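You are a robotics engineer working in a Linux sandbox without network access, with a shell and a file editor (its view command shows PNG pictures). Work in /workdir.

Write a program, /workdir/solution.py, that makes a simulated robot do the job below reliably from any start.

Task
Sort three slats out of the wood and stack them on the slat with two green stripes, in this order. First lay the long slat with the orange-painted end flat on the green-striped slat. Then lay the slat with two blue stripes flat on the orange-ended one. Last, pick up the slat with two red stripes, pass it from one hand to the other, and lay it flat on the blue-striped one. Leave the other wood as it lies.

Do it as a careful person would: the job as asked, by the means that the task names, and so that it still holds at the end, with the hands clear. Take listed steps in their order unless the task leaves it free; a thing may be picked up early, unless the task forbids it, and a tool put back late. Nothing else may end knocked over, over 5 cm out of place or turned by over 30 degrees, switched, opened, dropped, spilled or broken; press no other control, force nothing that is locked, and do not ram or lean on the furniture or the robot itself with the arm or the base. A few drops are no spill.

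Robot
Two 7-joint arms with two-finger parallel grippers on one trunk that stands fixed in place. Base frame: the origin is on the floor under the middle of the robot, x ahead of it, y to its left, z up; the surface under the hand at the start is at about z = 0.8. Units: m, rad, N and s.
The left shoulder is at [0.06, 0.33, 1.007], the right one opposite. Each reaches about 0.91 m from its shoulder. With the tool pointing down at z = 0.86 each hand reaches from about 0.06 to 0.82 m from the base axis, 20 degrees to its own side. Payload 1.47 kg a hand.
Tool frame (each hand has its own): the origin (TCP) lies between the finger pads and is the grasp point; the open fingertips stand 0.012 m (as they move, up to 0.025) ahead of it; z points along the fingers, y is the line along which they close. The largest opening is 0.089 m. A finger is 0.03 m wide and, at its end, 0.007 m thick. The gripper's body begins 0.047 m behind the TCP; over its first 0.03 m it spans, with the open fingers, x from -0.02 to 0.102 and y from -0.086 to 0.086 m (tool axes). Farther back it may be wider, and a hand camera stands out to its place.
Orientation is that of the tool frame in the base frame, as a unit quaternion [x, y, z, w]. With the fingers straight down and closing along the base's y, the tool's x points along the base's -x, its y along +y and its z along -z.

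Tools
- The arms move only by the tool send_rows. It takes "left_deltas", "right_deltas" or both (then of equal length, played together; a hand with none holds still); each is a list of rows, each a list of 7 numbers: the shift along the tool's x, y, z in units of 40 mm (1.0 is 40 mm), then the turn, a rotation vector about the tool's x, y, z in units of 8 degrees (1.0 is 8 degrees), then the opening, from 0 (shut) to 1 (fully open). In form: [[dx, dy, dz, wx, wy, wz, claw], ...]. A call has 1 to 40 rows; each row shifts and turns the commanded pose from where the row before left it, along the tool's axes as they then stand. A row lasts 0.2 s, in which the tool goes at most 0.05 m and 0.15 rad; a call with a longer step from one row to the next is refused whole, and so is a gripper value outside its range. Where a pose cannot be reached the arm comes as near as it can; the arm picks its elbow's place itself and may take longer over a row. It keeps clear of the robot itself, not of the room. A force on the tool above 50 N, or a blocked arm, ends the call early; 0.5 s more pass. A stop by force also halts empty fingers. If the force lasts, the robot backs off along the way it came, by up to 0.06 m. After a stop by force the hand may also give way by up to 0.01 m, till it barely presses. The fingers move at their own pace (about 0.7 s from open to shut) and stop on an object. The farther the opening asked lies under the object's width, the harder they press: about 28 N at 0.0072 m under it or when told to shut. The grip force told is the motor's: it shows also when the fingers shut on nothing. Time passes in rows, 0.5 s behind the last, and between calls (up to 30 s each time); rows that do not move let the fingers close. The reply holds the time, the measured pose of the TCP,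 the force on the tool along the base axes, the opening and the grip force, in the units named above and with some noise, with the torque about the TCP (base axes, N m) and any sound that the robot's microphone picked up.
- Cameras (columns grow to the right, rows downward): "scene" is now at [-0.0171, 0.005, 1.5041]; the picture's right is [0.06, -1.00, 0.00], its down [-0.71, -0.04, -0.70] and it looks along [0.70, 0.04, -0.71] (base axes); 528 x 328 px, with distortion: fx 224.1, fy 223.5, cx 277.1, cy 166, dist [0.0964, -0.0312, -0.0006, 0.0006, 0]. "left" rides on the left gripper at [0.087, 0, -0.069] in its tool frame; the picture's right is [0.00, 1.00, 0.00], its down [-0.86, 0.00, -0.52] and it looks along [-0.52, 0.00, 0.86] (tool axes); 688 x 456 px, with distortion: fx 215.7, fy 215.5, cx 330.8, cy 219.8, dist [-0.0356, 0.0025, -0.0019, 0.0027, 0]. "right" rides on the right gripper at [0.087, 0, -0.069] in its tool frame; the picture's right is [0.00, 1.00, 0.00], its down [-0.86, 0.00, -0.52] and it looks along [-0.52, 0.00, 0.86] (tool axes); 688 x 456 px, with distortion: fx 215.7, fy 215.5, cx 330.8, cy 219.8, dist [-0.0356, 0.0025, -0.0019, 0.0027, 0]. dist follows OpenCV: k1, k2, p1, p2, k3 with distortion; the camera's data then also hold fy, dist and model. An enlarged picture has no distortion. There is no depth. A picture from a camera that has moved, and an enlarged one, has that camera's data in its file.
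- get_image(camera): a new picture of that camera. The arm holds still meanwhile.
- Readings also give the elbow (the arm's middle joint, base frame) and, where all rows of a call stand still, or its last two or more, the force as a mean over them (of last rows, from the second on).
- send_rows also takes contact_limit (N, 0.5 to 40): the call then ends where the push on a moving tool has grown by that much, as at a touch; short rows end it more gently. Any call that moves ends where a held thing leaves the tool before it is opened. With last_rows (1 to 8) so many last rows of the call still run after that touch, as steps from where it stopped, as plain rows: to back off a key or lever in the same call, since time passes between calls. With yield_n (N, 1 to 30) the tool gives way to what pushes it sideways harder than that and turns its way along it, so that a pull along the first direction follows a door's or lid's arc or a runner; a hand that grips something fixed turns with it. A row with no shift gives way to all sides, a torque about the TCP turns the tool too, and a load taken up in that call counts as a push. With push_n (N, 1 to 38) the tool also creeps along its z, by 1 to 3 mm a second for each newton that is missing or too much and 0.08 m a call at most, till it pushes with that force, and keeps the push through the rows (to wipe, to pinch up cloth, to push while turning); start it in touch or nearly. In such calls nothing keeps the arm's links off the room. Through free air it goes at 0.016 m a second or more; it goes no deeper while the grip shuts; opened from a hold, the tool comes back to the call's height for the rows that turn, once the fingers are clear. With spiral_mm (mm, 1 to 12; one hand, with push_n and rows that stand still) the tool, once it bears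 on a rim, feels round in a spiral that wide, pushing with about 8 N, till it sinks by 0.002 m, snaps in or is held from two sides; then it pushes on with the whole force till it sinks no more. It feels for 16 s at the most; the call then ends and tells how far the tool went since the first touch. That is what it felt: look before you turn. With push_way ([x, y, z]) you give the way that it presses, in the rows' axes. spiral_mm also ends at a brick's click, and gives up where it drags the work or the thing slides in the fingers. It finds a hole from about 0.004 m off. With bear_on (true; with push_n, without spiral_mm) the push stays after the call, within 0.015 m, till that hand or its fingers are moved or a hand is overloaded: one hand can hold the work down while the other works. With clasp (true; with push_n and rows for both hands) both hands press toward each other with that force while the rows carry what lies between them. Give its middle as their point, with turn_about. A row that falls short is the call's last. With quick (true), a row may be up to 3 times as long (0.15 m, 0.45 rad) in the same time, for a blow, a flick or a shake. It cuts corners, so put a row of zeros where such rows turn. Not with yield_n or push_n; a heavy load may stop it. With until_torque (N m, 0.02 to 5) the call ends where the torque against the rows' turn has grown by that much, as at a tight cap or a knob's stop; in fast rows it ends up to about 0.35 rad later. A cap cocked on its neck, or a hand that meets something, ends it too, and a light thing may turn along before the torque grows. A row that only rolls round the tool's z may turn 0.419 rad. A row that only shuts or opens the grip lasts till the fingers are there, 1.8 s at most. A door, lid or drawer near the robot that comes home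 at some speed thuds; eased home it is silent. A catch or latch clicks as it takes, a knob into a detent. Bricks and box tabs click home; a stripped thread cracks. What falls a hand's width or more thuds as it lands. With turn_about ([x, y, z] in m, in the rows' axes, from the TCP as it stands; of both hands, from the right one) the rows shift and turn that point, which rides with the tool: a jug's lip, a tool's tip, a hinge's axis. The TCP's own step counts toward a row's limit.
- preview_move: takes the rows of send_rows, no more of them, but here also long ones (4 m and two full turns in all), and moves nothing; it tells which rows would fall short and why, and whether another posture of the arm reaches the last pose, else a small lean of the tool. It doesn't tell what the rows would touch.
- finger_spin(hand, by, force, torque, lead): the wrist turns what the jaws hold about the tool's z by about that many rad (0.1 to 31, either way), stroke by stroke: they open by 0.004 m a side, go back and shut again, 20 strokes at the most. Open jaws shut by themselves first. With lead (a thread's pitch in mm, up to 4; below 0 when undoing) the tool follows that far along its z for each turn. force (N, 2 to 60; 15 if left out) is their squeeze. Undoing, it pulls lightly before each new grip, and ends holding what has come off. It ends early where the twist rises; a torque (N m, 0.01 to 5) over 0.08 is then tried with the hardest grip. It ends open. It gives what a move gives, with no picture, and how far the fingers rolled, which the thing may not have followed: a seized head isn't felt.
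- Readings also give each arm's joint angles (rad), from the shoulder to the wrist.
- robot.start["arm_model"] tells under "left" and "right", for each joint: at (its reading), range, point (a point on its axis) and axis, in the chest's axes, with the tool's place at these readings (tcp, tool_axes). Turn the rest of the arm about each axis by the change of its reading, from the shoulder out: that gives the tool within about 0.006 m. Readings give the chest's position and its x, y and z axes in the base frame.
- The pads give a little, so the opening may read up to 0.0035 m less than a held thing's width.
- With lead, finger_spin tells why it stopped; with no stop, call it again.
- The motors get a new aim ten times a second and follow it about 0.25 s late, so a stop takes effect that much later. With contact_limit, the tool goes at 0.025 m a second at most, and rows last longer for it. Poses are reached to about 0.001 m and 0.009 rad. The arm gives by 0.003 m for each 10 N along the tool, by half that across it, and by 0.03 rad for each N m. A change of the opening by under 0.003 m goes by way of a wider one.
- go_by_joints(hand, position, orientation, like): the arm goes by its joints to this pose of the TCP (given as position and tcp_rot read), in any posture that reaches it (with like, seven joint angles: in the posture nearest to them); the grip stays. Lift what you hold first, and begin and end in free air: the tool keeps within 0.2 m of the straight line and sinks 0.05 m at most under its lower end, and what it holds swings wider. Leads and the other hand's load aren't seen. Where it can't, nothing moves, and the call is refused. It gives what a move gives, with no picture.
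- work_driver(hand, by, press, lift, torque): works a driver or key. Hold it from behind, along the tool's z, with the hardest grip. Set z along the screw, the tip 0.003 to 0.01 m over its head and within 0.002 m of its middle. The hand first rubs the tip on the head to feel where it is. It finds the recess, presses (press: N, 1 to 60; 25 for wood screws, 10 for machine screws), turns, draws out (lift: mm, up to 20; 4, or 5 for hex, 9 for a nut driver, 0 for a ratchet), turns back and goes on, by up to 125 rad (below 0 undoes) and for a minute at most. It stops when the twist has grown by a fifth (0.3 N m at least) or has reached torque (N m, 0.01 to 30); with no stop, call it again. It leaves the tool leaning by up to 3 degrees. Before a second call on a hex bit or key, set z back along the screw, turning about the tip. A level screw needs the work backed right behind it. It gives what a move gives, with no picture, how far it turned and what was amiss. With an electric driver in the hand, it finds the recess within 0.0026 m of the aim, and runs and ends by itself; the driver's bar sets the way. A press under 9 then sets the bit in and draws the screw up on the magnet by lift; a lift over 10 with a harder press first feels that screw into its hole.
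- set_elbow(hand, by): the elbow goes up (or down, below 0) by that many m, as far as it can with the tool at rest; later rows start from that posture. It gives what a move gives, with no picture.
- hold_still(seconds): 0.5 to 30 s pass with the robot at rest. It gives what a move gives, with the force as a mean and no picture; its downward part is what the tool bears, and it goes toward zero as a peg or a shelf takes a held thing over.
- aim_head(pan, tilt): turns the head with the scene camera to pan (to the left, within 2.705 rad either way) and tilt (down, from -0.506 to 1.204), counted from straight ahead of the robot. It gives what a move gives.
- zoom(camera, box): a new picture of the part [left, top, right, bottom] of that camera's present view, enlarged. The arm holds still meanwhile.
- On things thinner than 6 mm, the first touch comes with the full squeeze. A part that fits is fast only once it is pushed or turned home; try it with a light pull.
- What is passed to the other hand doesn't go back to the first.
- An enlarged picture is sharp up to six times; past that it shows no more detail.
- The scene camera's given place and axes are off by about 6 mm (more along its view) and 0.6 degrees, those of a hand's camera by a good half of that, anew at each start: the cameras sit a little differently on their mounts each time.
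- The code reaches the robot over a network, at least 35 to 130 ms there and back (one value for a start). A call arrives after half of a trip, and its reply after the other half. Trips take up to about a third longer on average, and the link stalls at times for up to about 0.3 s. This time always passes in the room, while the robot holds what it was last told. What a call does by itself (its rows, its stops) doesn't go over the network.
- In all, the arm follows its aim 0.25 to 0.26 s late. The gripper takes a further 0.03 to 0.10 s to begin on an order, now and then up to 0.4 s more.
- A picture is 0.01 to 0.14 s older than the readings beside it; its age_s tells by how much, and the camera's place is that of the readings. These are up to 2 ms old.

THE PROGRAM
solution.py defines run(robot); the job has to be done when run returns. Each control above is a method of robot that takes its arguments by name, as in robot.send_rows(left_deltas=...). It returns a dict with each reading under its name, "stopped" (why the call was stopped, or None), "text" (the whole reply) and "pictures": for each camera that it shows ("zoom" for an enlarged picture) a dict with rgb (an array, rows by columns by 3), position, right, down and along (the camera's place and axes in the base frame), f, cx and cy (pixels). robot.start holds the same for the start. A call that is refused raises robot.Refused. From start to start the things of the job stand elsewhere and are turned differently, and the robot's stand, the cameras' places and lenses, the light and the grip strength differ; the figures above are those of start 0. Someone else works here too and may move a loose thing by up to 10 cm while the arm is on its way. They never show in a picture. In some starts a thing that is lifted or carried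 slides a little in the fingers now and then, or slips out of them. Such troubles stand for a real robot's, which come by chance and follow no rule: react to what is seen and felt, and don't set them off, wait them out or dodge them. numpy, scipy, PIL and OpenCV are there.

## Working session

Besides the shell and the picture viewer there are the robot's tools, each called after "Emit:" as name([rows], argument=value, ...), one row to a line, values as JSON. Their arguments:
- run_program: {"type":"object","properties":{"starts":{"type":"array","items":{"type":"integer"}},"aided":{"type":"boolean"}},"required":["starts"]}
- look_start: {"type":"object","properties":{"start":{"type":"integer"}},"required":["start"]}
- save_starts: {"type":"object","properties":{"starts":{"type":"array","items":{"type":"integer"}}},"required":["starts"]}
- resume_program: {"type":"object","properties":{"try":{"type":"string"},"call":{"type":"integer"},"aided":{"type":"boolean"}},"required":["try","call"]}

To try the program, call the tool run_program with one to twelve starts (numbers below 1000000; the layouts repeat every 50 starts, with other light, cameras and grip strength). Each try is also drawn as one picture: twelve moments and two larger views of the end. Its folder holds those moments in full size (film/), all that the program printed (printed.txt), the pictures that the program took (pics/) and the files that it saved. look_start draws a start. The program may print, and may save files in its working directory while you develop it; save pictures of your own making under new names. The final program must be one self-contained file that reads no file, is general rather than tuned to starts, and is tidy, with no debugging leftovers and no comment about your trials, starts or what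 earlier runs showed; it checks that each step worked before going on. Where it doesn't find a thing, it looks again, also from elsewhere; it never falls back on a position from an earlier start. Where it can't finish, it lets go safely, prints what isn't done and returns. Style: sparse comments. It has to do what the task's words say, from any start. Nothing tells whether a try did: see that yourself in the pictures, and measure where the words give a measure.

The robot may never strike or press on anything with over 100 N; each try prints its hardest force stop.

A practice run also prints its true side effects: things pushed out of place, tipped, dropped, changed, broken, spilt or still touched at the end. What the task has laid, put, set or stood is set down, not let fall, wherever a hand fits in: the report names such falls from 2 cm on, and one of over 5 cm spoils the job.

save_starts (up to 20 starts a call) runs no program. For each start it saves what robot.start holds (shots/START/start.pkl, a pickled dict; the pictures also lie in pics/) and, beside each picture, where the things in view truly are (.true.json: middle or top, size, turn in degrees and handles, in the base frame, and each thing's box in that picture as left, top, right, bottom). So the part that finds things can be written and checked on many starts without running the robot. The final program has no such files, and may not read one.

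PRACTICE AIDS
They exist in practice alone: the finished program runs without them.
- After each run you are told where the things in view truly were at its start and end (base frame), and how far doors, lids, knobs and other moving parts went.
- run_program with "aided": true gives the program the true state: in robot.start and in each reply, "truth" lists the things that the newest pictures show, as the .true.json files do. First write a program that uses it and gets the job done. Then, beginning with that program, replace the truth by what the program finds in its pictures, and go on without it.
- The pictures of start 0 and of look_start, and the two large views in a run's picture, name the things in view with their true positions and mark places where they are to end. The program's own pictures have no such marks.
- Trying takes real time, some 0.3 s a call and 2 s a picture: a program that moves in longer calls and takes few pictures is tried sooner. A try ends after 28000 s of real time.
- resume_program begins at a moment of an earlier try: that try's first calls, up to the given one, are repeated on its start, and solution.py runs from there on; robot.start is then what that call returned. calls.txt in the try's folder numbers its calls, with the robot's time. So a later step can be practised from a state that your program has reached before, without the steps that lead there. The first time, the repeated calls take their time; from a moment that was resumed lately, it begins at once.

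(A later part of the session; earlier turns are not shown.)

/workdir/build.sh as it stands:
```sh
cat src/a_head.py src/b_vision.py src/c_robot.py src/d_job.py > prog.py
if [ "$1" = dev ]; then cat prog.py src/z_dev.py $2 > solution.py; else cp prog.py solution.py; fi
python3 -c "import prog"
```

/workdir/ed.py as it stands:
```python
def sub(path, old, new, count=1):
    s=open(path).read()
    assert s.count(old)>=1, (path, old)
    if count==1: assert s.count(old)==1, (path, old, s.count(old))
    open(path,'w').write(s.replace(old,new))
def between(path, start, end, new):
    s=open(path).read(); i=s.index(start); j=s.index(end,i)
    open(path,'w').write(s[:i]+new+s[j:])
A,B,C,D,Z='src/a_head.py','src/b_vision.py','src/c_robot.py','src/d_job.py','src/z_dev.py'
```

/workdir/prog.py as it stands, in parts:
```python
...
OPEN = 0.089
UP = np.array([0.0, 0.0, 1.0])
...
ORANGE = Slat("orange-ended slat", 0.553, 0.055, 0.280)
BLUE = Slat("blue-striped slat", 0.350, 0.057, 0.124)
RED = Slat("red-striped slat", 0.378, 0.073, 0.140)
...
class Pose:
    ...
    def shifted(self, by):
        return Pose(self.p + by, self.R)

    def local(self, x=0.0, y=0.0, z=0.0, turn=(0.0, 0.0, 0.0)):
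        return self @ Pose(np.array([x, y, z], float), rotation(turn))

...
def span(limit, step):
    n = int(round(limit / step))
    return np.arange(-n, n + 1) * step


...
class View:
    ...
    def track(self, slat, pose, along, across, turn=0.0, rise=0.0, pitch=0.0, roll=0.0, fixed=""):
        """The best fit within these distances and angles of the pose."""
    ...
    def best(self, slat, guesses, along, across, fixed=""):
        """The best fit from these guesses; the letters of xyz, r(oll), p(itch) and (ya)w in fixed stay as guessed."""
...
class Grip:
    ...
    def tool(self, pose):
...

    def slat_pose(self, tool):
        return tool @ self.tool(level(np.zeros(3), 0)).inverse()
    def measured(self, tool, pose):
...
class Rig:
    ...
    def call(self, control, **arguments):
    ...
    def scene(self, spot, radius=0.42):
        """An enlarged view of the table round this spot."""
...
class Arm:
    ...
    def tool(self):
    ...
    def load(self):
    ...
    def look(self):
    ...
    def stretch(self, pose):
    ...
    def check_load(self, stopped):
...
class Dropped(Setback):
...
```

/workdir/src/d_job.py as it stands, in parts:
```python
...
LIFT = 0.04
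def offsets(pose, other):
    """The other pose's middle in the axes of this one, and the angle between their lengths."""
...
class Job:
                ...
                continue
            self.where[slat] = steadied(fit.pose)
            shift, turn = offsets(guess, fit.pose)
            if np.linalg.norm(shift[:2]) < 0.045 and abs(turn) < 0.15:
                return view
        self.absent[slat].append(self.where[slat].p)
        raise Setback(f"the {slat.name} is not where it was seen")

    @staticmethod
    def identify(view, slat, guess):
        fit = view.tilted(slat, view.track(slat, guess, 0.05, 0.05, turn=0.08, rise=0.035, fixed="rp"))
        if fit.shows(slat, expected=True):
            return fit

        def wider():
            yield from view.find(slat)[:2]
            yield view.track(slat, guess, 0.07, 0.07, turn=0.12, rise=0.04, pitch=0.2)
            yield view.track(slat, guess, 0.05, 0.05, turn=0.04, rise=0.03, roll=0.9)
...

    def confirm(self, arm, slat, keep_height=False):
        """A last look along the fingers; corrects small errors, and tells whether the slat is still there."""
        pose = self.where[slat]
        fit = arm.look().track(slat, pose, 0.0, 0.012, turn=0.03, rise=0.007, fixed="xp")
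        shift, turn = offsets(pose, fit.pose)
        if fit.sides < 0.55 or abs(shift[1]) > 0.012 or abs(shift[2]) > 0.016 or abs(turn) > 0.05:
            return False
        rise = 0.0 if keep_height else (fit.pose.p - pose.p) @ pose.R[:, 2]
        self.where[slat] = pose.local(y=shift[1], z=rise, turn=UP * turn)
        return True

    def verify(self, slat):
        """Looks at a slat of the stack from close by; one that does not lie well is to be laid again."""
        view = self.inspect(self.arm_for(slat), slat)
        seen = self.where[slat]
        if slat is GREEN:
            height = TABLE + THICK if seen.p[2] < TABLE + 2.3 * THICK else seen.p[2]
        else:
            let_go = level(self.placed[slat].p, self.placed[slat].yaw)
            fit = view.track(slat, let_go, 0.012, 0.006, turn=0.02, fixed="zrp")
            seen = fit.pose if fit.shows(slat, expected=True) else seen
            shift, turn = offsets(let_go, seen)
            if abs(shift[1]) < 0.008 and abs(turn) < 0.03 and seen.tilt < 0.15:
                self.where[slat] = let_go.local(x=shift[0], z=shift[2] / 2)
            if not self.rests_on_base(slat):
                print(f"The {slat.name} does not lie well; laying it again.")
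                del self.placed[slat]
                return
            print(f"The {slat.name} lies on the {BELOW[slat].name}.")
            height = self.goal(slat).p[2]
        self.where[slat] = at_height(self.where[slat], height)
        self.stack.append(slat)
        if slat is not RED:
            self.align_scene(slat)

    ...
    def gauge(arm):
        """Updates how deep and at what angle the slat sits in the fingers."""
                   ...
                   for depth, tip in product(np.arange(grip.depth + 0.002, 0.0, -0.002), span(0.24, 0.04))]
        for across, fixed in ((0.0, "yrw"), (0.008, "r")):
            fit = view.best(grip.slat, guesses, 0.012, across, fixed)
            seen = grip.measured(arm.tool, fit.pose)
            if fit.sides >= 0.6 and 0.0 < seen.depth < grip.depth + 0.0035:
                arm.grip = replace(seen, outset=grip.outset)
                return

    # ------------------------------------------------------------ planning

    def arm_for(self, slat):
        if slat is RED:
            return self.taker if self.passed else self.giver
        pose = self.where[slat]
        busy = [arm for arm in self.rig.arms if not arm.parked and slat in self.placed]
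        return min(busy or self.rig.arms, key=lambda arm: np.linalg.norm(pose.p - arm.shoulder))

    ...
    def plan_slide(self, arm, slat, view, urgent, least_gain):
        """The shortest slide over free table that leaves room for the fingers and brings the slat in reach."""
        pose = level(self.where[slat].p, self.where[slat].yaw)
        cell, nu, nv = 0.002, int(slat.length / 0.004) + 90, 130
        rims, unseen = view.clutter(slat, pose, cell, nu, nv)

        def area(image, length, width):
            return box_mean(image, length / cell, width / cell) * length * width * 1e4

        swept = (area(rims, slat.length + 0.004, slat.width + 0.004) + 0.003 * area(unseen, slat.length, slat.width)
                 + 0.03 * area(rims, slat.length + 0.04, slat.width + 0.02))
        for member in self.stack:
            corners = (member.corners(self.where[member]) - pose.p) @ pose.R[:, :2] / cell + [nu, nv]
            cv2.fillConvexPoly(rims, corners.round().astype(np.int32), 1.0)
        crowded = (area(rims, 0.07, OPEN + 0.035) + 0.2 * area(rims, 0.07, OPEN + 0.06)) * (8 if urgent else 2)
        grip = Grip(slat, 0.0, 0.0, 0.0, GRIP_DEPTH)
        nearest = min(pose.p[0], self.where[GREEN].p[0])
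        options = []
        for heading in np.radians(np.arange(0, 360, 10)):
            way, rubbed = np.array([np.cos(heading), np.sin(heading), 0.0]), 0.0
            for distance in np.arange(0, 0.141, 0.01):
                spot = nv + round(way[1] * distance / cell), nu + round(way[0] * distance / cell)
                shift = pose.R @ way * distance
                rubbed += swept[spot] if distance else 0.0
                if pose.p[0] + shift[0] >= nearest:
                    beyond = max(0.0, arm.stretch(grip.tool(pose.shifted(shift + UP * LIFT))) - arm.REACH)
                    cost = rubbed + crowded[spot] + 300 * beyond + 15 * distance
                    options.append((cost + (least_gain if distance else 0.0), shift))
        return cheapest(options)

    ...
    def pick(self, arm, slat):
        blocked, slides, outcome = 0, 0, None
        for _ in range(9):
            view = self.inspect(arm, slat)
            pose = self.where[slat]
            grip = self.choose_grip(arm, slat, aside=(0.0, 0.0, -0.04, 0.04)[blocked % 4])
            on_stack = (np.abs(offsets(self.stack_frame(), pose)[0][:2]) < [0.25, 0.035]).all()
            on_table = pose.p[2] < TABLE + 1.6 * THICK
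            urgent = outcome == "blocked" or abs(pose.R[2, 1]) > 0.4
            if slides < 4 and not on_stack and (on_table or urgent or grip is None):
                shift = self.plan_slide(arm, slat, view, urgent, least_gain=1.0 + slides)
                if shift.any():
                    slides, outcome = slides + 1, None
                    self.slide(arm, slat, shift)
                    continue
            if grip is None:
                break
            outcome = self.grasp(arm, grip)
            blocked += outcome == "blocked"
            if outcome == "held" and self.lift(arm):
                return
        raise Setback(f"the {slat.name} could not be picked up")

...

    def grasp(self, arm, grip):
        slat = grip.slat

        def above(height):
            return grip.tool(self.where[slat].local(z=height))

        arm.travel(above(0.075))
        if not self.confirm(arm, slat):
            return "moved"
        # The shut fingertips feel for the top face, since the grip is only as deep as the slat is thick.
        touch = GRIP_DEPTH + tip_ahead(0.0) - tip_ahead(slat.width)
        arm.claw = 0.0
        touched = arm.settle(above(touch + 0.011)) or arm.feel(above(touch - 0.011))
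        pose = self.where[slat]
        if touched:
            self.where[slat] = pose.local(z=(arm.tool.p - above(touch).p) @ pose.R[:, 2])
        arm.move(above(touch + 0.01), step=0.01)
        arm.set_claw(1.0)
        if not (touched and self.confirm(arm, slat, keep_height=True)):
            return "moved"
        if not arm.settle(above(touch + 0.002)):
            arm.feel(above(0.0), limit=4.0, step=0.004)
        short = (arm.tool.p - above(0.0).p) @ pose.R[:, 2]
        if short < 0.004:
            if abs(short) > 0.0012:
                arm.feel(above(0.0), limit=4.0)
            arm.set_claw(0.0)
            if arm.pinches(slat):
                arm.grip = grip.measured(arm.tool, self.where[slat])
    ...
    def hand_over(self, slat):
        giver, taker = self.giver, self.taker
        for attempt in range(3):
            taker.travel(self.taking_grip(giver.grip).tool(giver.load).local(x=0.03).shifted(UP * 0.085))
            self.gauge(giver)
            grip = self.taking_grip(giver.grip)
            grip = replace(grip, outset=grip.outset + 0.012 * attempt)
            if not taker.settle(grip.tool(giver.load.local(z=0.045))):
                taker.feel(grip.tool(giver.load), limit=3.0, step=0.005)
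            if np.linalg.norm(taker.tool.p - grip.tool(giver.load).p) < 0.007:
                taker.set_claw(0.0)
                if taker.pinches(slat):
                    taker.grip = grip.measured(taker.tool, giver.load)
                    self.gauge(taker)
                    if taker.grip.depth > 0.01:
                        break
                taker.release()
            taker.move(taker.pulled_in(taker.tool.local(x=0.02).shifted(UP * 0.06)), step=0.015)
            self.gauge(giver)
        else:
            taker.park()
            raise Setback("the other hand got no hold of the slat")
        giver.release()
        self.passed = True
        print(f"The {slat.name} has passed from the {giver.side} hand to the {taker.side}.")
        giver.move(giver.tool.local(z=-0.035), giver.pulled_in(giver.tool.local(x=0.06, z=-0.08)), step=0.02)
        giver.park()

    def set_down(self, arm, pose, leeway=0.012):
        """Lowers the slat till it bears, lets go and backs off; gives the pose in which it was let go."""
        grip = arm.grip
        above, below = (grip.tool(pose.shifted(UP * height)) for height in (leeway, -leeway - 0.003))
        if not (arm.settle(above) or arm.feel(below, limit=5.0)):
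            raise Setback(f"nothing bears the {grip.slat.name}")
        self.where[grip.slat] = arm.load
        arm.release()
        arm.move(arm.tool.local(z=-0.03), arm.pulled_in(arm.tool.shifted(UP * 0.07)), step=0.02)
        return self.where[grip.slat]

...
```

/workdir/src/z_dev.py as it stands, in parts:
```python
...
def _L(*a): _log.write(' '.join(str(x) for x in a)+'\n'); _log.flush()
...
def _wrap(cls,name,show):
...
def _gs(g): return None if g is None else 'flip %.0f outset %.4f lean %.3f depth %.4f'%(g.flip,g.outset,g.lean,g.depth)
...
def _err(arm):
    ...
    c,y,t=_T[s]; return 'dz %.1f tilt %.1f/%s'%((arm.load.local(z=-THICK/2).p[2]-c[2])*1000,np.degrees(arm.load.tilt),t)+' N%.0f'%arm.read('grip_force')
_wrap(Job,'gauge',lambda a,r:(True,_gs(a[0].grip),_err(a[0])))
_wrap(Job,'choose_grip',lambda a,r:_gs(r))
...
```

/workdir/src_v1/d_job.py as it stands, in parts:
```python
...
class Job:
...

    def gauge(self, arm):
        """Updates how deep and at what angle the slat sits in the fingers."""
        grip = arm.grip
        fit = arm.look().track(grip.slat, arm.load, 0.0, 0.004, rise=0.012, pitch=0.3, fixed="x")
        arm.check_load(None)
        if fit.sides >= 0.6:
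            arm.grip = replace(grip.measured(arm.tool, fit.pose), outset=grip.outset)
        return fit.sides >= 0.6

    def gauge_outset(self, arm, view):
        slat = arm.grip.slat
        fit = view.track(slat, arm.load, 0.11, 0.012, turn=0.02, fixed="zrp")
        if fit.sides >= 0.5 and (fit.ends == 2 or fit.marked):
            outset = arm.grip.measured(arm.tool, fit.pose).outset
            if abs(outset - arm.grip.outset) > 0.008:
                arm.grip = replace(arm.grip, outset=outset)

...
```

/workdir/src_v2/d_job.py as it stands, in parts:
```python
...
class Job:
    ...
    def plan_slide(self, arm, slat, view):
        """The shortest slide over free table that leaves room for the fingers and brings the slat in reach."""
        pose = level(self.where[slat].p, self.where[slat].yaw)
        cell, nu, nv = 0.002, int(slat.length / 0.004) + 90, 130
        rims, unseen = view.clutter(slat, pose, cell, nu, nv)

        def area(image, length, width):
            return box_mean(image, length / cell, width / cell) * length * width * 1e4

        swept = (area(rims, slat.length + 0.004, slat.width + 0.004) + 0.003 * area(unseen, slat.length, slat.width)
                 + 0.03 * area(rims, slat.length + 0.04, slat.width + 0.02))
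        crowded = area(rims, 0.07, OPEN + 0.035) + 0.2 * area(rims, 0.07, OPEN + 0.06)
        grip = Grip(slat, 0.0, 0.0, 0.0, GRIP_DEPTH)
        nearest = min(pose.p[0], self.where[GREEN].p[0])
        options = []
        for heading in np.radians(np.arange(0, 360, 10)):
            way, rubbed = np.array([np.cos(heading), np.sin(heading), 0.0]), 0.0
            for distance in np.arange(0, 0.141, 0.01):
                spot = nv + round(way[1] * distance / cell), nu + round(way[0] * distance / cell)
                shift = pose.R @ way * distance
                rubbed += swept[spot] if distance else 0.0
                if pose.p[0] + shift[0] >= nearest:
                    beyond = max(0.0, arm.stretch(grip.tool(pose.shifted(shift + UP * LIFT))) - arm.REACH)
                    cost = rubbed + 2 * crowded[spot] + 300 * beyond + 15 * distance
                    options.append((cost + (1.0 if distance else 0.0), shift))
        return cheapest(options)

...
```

View /workdir/m.png

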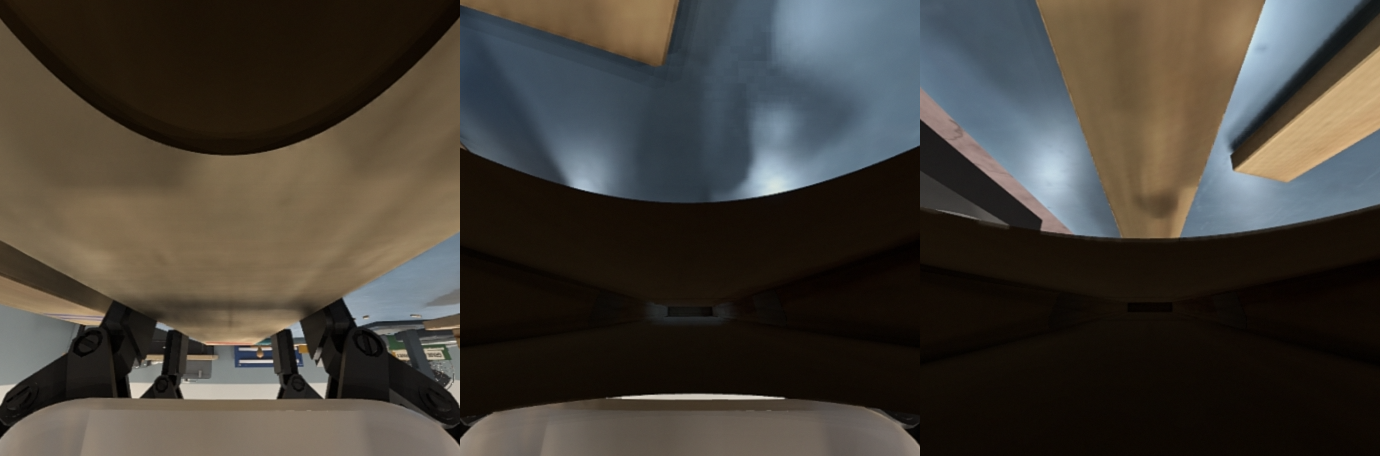

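```bash
cd /workdir && python3 - <<'E'
from ed import *
between(D,"    def confirm(","    def verify(",'''    def confirm(self, arm, slat, keep_height=False):
        """A last look along the fingers; corrects small errors, and tells whether the slat is still there."""
        pose, view = self.where[slat], arm.look()
        for pitch, fixed, least in ((0.0, "xp", 0.7), (0.05, "x", 0.55)):
            fit = view.track(slat, pose, 0.0, 0.012, turn=0.03, rise=0.007, pitch=pitch, fixed=fixed)
            shift, turn = offsets(pose, fit.pose)
            if fit.sides >= least and abs(shift[1]) < 0.012 and abs(shift[2]) < 0.016 and abs(turn) < 0.05:
                seen = fit.pose.local(x=-shift[0])
                self.where[slat] = seen.local(z=(pose.p - seen.p) @ seen.R[:, 2]) if keep_height else seen
                return True
        return False

''')
between(D,"    @staticmethod\n    def gauge(","    # ------------------------------------------------------------ planning",'''    def gauge(self, arm):
        """Updates how deep and at what angle the slat sits in the fingers."""
        grip = arm.grip
        # A hand that leans far over its camera can be blinded by the slat; then the head has to look.
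        view = self.rig.scene(arm.load.p) if grip.lean < -0.4 else arm.look()
        arm.check_load(None)
        guesses = [replace(grip, depth=depth, lean=grip.lean + tip).slat_pose(arm.tool)
                   for depth, tip in product(np.arange(grip.depth + 0.002, 0.0, -0.002), span(0.24, 0.04))]
        for across, fixed in ((0.0, "yrw"), (0.008, "r")):
            fit = view.best(grip.slat, guesses, 0.012, across, fixed)
            seen = grip.measured(arm.tool, fit.pose)
            if fit.sides >= 0.6 and 0.0 < seen.depth < grip.depth + 0.0035:
                arm.grip = replace(seen, outset=grip.outset)
                return

''')
sub(D,"""                    taker.grip = grip.measured(taker.tool, giver.load)
                    self.gauge(taker)
                    if taker.grip.depth > 0.01:
                        break
""","""                    taker.grip = grip.measured(taker.tool, giver.load)
                    break
""")
sub(D,"""        blocked, slides, outcome = 0, 0, None
""","""        blocked, missed, slides, outcome = 0, 0, 0, None
""")
sub(D,"""            urgent = outcome == "blocked" or abs(pose.R[2, 1]) > 0.4
            if slides < 4 and not on_stack and (on_table or urgent or grip is None):
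""","""            urgent = grip is None or outcome == "blocked" or abs(pose.R[2, 1]) > 0.4
            if slides < 4 and not on_stack and (on_table or urgent):
""")
sub(D,"""            outcome = self.grasp(arm, grip)
            blocked += outcome == "blocked"
""","""            outcome = self.grasp(arm, grip, by_feel=missed >= 2)
            blocked += outcome == "blocked"
            missed += outcome == "missed"
""")
sub(D,"def grasp(self, arm, grip):\n","def grasp(self, arm, grip, by_feel):\n")
sub(D,"""        if not self.confirm(arm, slat):
            return "moved"
""","""        if not (self.confirm(arm, slat) or by_feel):
            return "missed"
""")
sub(D,"""        if not (touched and self.confirm(arm, slat, keep_height=True)):
            return "moved"
""","""        if not (touched and (self.confirm(arm, slat, keep_height=True) or by_feel)):
            return "missed"
""")
sub(D,"""                    beyond = max(0.0, arm.stretch(grip.tool(pose.shifted(shift + UP * LIFT))) - arm.REACH)
                    cost = rubbed + crowded[spot] + 300 * beyond + 15 * distance
""","""                    beyond = max(0.0, arm.stretch(grip.tool(pose.shifted(shift + UP * LIFT))) - arm.REACH + 0.012)
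                    cost = rubbed + (crowded[spot] + 150 * beyond) * (8 if urgent else 2) + 15 * distance
""")
sub(D,"crowded = (area(rims, 0.07, OPEN + 0.035) + 0.2 * area(rims, 0.07, OPEN + 0.06)) * (8 if urgent else 2)","crowded = area(rims, 0.07, OPEN + 0.035) + 0.2 * area(rims, 0.07, OPEN + 0.06)")
sub(D,"for height in (leeway, -leeway - 0.003))","for height in (leeway, -0.03))")
sub(Z,"_wrap(Job,'gauge',lambda a,r:(True,_gs(a[0].grip),_err(a[0])))","_wrap(Job,'gauge',lambda a,r:(True,_gs(a[1].grip),_err(a[1])))")
E
cat > x_slip.py <<'E'

# ---- practice only: open the fingers at a random row of a random carry, to test the recovery
_left={}; _move=Arm.move; _rng=[]; _in=[False]; _carry=Job.carry
def _carrying(self,arm,pose):
    if not _rng:
        _rng.append(np.random.default_rng(int(abs(self.rig.robot.start['right_position'][1])*1e4)+SEED))
        for s,sides in ((ORANGE,('left',)),(BLUE,('right',)),(RED,('right','left'))):
            for side in sides: _left[s,side]=int(_rng[0].integers(1,{ORANGE:24,BLUE:14,RED:9}[s])) if _rng[0].random()<PROB else 999
    _in[0]=True
    try: _carry(self,arm,pose)
    finally: _in[0]=False
def _moving(self,*poses,step=0.04,**o):
    key=(self.grip.slat,self.side) if self.grip else None
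    if _in[0] and key in _left:
        rows=self.rows(poses,step)
        if _left[key]<len(rows):
            n=_left.pop(key); _L('>> TEST DROP',key[0].name,n)
            rows=rows[:n+3]
            for r in rows[n:]: r[6]=1.0
            self.claw=1.0
            self.rig.call('send_rows',**{self.side+'_deltas':rows}); self.rig.call('hold_still',seconds=0.8)
            fallen,slat,self.grip=self.load,self.grip.slat,None
            raise Dropped(slat,fallen,self)
        _left[key]-=len(rows)
    return _move(self,*poses,step=step,**o)
Job.carry=_carrying; Arm.move=_moving
SEED=0; PROB=0.8
E
sh build.sh dev
```

```text
(no output)
```

Emit:
run_program(starts=[67,69,59,73], aided=true)

```text
start 67: the program ran to its end; ended at 271 s after 121 calls; force stops 0; side effects: none; picture: runs/020_start67/film.png
truly, at the start (base frame, m): orange-ended slat middle [0.757, 0.393, 0.853], turned 25.0 degrees; green-marked slat middle [0.473, -0.138, 0.807], turned 87.0 degrees; blue-marked slat middle [0.764, -0.382, 0.807], turned -67.0 degrees; red-marked slat middle [0.822, -0.341, 0.807], turned -67.0 degrees; wooden slat middle [0.568, 0.563, 0.808], turned -7.0 degrees; wooden slat middle [0.624, 0.621, 0.808], turned -6.0 degrees; wooden slat middle [0.612, 0.498, 0.808], turned -7.0 degrees; wooden offcut middle [0.744, -0.07, 0.807], turned 23.0 degrees; blue-ended offcut middle [0.728, -0.025, 0.807], turned 22.0 degrees; white-ended offcut middle [0.654, 0.513, 0.823], turned -98.0 degrees; wooden slat middle [0.642, 0.11, 0.816], turned -112.0 degrees; wooden slat middle [0.797, -0.092, 0.822], turned -69.0 degrees
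truly, at the end (base frame, m): orange-ended slat middle [0.474, -0.132, 0.822], turned 87.0 degrees; green-marked slat middle [0.473, -0.138, 0.807], turned 87.0 degrees; blue-marked slat middle [0.477, -0.136, 0.837], turned -93.0 degrees; red-marked slat middle [0.478, -0.139, 0.852], turned -93.0 degrees; wooden slat middle [0.568, 0.563, 0.808], turned -7.0 degrees; wooden slat middle [0.624, 0.621, 0.808], turned -6.0 degrees; wooden slat middle [0.612, 0.498, 0.808], turned -7.0 degrees; white-ended offcut middle [0.654, 0.513, 0.823], turned -98.0 degrees
The orange-ended slat lies on the green-striped slat.
The blue-striped slat lies on the orange-ended slat.
The red-striped slat has passed from the right hand to the left.
The red-striped slat lies on the blue-striped slat.

start 69: the program ran to its end; ended at 292 s after 136 calls; force stops 0; side effects: none; picture: runs/020_start69/film.png
truly, at the start (base frame, m): orange-ended slat middle [0.657, 0.343, 0.853], turned 25.0 degrees; green-marked slat middle [0.288, -0.17, 0.807], turned 93.0 degrees; blue-marked slat middle [0.664, -0.432, 0.807], turned -67.0 degrees; red-marked slat middle [0.722, -0.391, 0.807], turned -67.0 degrees; blue-ended offcut middle [0.628, -0.075, 0.807], turned 22.0 degrees; wooden offcut middle [0.644, -0.12, 0.807], turned 23.0 degrees; wooden slat middle [0.468, 0.513, 0.808], turned -7.0 degrees; wooden slat middle [0.542, 0.06, 0.816], turned -112.0 degrees; wooden slat middle [0.697, -0.142, 0.822], turned -69.0 degrees; wooden slat middle [0.524, 0.571, 0.808], turned -6.0 degrees; wooden slat middle [0.512, 0.448, 0.808], turned -7.0 degrees; white-ended offcut middle [0.554, 0.463, 0.823], turned -98.0 degrees; green-ended offcut middle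 [0.522, 0.151, 0.835], turned -96.0 degrees; wooden slat middle [0.532, 0.855, 0.829], turned -172.0 degrees; wooden slat middle [0.536, 0.872, 0.83], turned -172.0 degrees; wooden slat middle [0.494, 0.898, 0.829], turned -172.0 degrees
truly, at the end (base frame, m): orange-ended slat middle [0.289, -0.167, 0.822], turned -87.0 degrees; green-marked slat middle [0.288, -0.17, 0.807], turned 93.0 degrees; blue-marked slat middle [0.289, -0.164, 0.837], turned -87.0 degrees; red-marked slat middle [0.29, -0.165, 0.852], turned -87.0 degrees; wooden slat middle [0.468, 0.513, 0.808], turned -7.0 degrees; wooden slat middle [0.524, 0.571, 0.808], turned -6.0 degrees; wooden slat middle [0.512, 0.448, 0.808], turned -7.0 degrees; white-ended offcut middle [0.554, 0.463, 0.823], turned -98.0 degrees; wood crumb middle [0.584, -0.639, 0.802], turned -68.0 degrees; wood crumb middle [0.603, -0.694, 0.802], turned 63.0 degrees; wooden slat middle [0.532, 0.855, 0.829], turned -172.0 degrees; wood crumb middle [0.622, -0.66, 0.802], turned -65.0 degrees; wooden slat middle [0.494, 0.898, 0.829], turned -172.0 degrees; wooden slat middle [0.536, 0.872, 0.83], turned -172.0 degrees; wooden slat middle [0.516, 0.306, 0.822], turned 17.0 degrees; wood crumb middle [0.646, -0.639, 0.802], turned -40.0 degrees
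The orange-ended slat lies on the green-striped slat.
Trying again: the blue-striped slat slipped out of the right hand.
The blue-striped slat lies on the orange-ended slat.
The red-striped slat has passed from the right hand to the left.
The red-striped slat lies on the blue-striped slat.

start 59: the program ran to its end; ended at 274 s after 124 calls; force stops 0; side effects: none; picture: runs/020_start59/film.png
truly, at the start (base frame, m): orange-ended slat middle [0.707, 0.343, 0.853], turned 25.0 degrees; green-marked slat middle [0.388, -0.117, 0.807], turned -80.0 degrees; blue-marked slat middle [0.714, -0.432, 0.807], turned -67.0 degrees; red-marked slat middle [0.772, -0.391, 0.807], turned -67.0 degrees; wooden offcut middle [0.694, -0.12, 0.807], turned 23.0 degrees; wooden slat middle [0.747, -0.142, 0.822], turned -69.0 degrees; blue-ended offcut middle [0.678, -0.075, 0.807], turned 22.0 degrees; wooden slat middle [0.837, -0.226, 0.807], turned -77.0 degrees; white-marked slat middle [0.857, -0.382, 0.838], turned -76.0 degrees; wooden slat middle [0.518, 0.513, 0.808], turned -7.0 degrees; wooden slat middle [0.592, 0.06, 0.816], turned -112.0 degrees; wooden slat middle [0.574, 0.571, 0.808], turned -6.0 degrees; wooden offcut middle [0.858, -0.088, 0.822], turned -69.0 degrees; wooden offcut middle [0.9, -0.326, 0.822], turned -98.0 degrees; wooden slat middle [0.928, -0.372, 0.871], turned -93.0 degrees; wooden slat middle [0.889, -0.122, 0.807], turned -77.0 degrees
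truly, at the end (base frame, m): orange-ended slat middle [0.388, -0.112, 0.822], turned -80.0 degrees; green-marked slat middle [0.388, -0.117, 0.807], turned -80.0 degrees; blue-marked slat middle [0.388, -0.114, 0.837], turned -80.0 degrees; red-marked slat middle [0.389, -0.115, 0.852], turned -79.0 degrees; wooden slat middle [0.518, 0.513, 0.808], turned -7.0 degrees; wooden slat middle [0.574, 0.571, 0.808], turned -6.0 degrees; wooden slat middle [0.562, 0.448, 0.808], turned -7.0 degrees; white-ended offcut middle [0.604, 0.463, 0.823], turned -98.0 degrees; wood crumb middle [0.634, -0.639, 0.802], turned -68.0 degrees
The orange-ended slat lies on the green-striped slat.
The blue-striped slat lies on the orange-ended slat.
The red-striped slat has passed from the right hand to the left.
The red-striped slat lies on the blue-striped slat.

start 73: the program ran to its end; ended at 260 s after 122 calls; force stops 0; side effects: none; picture: runs/020_start73/film.png
truly, at the start (base frame, m): orange-ended slat middle [0.707, 0.443, 0.853], turned 25.0 degrees; green-marked slat middle [0.389, -0.071, 0.807], turned 96.0 degrees; blue-marked slat middle [0.714, -0.332, 0.807], turned -67.0 degrees; red-marked slat middle [0.772, -0.291, 0.807], turned -67.0 degrees; wooden offcut middle [0.694, -0.02, 0.807], turned 23.0 degrees; blue-ended offcut middle [0.678, 0.025, 0.807], turned 22.0 degrees; wooden slat middle [0.747, -0.042, 0.822], turned -69.0 degrees; wooden slat middle [0.518, 0.613, 0.808], turned -7.0 degrees; wooden slat middle [0.592, 0.16, 0.816], turned -112.0 degrees; wooden slat middle [0.574, 0.671, 0.808], turned -6.0 degrees; wooden slat middle [0.562, 0.548, 0.808], turned -7.0 degrees; white-ended offcut middle [0.604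, 0.563, 0.823], turned -98.0 degrees; wooden slat middle [0.837, -0.126, 0.807], turned -77.0 degrees; green-ended offcut middle [0.572, 0.251, 0.835], turned -96.0 degrees
truly, at the end (base frame, m): orange-ended slat middle [0.39, -0.073, 0.822], turned 96.0 degrees; green-marked slat middle [0.389, -0.071, 0.807], turned 96.0 degrees; blue-marked slat middle [0.39, -0.073, 0.837], turned -84.0 degrees; red-marked slat middle [0.39, -0.074, 0.852], turned -84.0 degrees; wooden slat middle [0.518, 0.613, 0.808], turned -7.0 degrees; wooden slat middle [0.562, 0.548, 0.808], turned -7.0 degrees; wooden slat middle [0.574, 0.671, 0.808], turned -6.0 degrees; white-ended offcut middle [0.604, 0.563, 0.823], turned -98.0 degrees; wooden slat middle [0.566, 0.406, 0.822], turned 17.0 degrees; wood crumb middle [0.634, -0.539, 0.802], turned -68.0 degrees; wood crumb middle [0.653, -0.594, 0.802], turned 63.0 degrees
The orange-ended slat lies on the green-striped slat.
The blue-striped slat lies on the orange-ended slat.
The red-striped slat has passed from the right hand to the left.
The red-striped slat lies on the blue-striped slat.
```

```bash
cd /workdir && for r in runs/020_*; do echo $r; sed -n '/has passed/,$p' $r/log.txt | grep -E "^(gauge|best red.* n1[0-9][0-9] |      T red)" | head -8 | cut -c1-125; done
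```

```text
runs/020_start59
      T red-st [0.528, -0.214, 0.842] -79.0 5 [0.818, 0.867]
      T red-st [0.529, -0.214, 0.842] -79.0 5 [0.818, 0.867]
      T red-st [0.528, -0.214, 0.842] -79.0 5 [0.818, 0.867]
best red-st n169 [ 0.53   -0.2221  0.8501] yaw -78.9 pitch -5.5 roll -0.1 sides 0.88 ends 2 mark 1.00 sc 1.64
gauge (True, 'flip 0 outset 0.0521 lean -0.545 depth 0.0239', 'dz 1.3 tilt 5.5/5 N22')
      T red-st [0.39, -0.116, 0.891] -79.0 1 [0.881, 0.9]
best red-st n169 [ 0.3908 -0.1187  0.8991] yaw -79.4 pitch 0.1 roll 0.0 sides 1.00 ends 2 mark 1.00 sc 1.75
gauge (True, 'flip 0 outset 0.0521 lean -0.547 depth 0.0240', 'dz 0.6 tilt 0.1/1 N22')
runs/020_start67
best red-st n169 [ 0.5871 -0.2621  0.856 ] yaw -93.1 pitch -0.8 roll -0.2 sides 1.00 ends 2 mark 1.00 sc 1.81
gauge (True, 'flip 0 outset 0.0536 lean -0.445 depth 0.0260', 'dz 2.5 tilt 0.9/1 N21')
      T red-st [0.477, -0.138, 0.891] -92.0 0 [0.882, 0.899]
      T red-st [0.477, -0.138, 0.89] -92.0 0 [0.882, 0.898]
best red-st n182 [ 0.4771 -0.1348  0.8957] yaw -92.4 pitch 0.7 roll -0.1 sides 1.00 ends 2 mark 1.00 sc 1.83
gauge (True, 'flip 0 outset 0.0536 lean -0.438 depth 0.0205', 'dz -1.8 tilt 0.7/0 N21')
      T red-st [0.478, -0.139, 0.865] -93.0 1 [0.856, 0.875]
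      T red-st [0.478, -0.139, 0.852] -93.0 0 [0.845, 0.86]
runs/020_start69
      T red-st [0.456, -0.275, 0.846] -87.0 0 [0.838, 0.853]
best red-st n156 [ 0.456  -0.2807  0.8555] yaw -87.2 pitch -1.3 roll -0.1 sides 1.00 ends 2 mark 1.00 sc 1.68
gauge (True, 'flip 0 outset 0.0515 lean -0.473 depth 0.0245', 'dz 2.2 tilt 1.3/0 N28')
      T red-st [0.287, -0.163, 0.888] -88.0 1 [0.878, 0.899]
best red-st n182 [ 0.2867 -0.1644  0.8972] yaw -87.5 pitch 0.4 roll 0.1 sides 1.00 ends 1 mark 1.00 sc 1.52
gauge (True, 'flip 0 outset 0.0515 lean -0.468 depth 0.0227', 'dz 1.7 tilt 0.4/1 N28')
      T red-st [0.289, -0.164, 0.862] -87.0 1 [0.853, 0.872]
      T red-st [0.29, -0.165, 0.853] -87.0 0 [0.845, 0.86]
runs/020_start73
best red-st n156 [ 0.5235 -0.1911  0.8565] yaw -84.2 pitch -1.1 roll -0.1 sides 0.88 ends 2 mark 1.00 sc 1.70
gauge (True, 'flip 0 outset 0.0564 lean -0.461 depth 0.0233', 'dz 2.1 tilt 1.1/0 N28')
      T red-st [0.39, -0.074, 0.889] -84.0 1 [0.879, 0.899]
best red-st n169 [ 0.3907 -0.0785  0.8959] yaw -84.1 pitch 0.1 roll -0.0 sides 1.00 ends 2 mark 1.00 sc 1.82
gauge (True, 'flip 0 outset 0.0564 lean -0.458 depth 0.0210', 'dz -0.6 tilt 0.1/1 N27')
      T red-st [0.389, -0.075, 0.866] -85.0 1 [0.855, 0.877]
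      T red-st [0.39, -0.074, 0.853] -84.0 0 [0.845, 0.86]
      T red-st [0.39, -0.074, 0.852] -84.0 0 [0.845, 0.86]
```

```bash
cd /workdir && python3 - <<'E'
from ed import *
sub(D,"""        for across, fixed in ((0.0, "yrw"), (0.008, "r")):
""","""        deepest = grip.depth + 0.003 + 0.004 * np.linalg.norm(view.position - arm.tool.p)
        for across, fixed in ((0.0, "yrw"), (0.008, "r")):
""")
sub(D,"0.0 < seen.depth < grip.depth + 0.0035:","0.0 < seen.depth < deepest:")
E
sh build.sh dev x_slip.py; cp -r src src_v5
```

```text
(no output)
```

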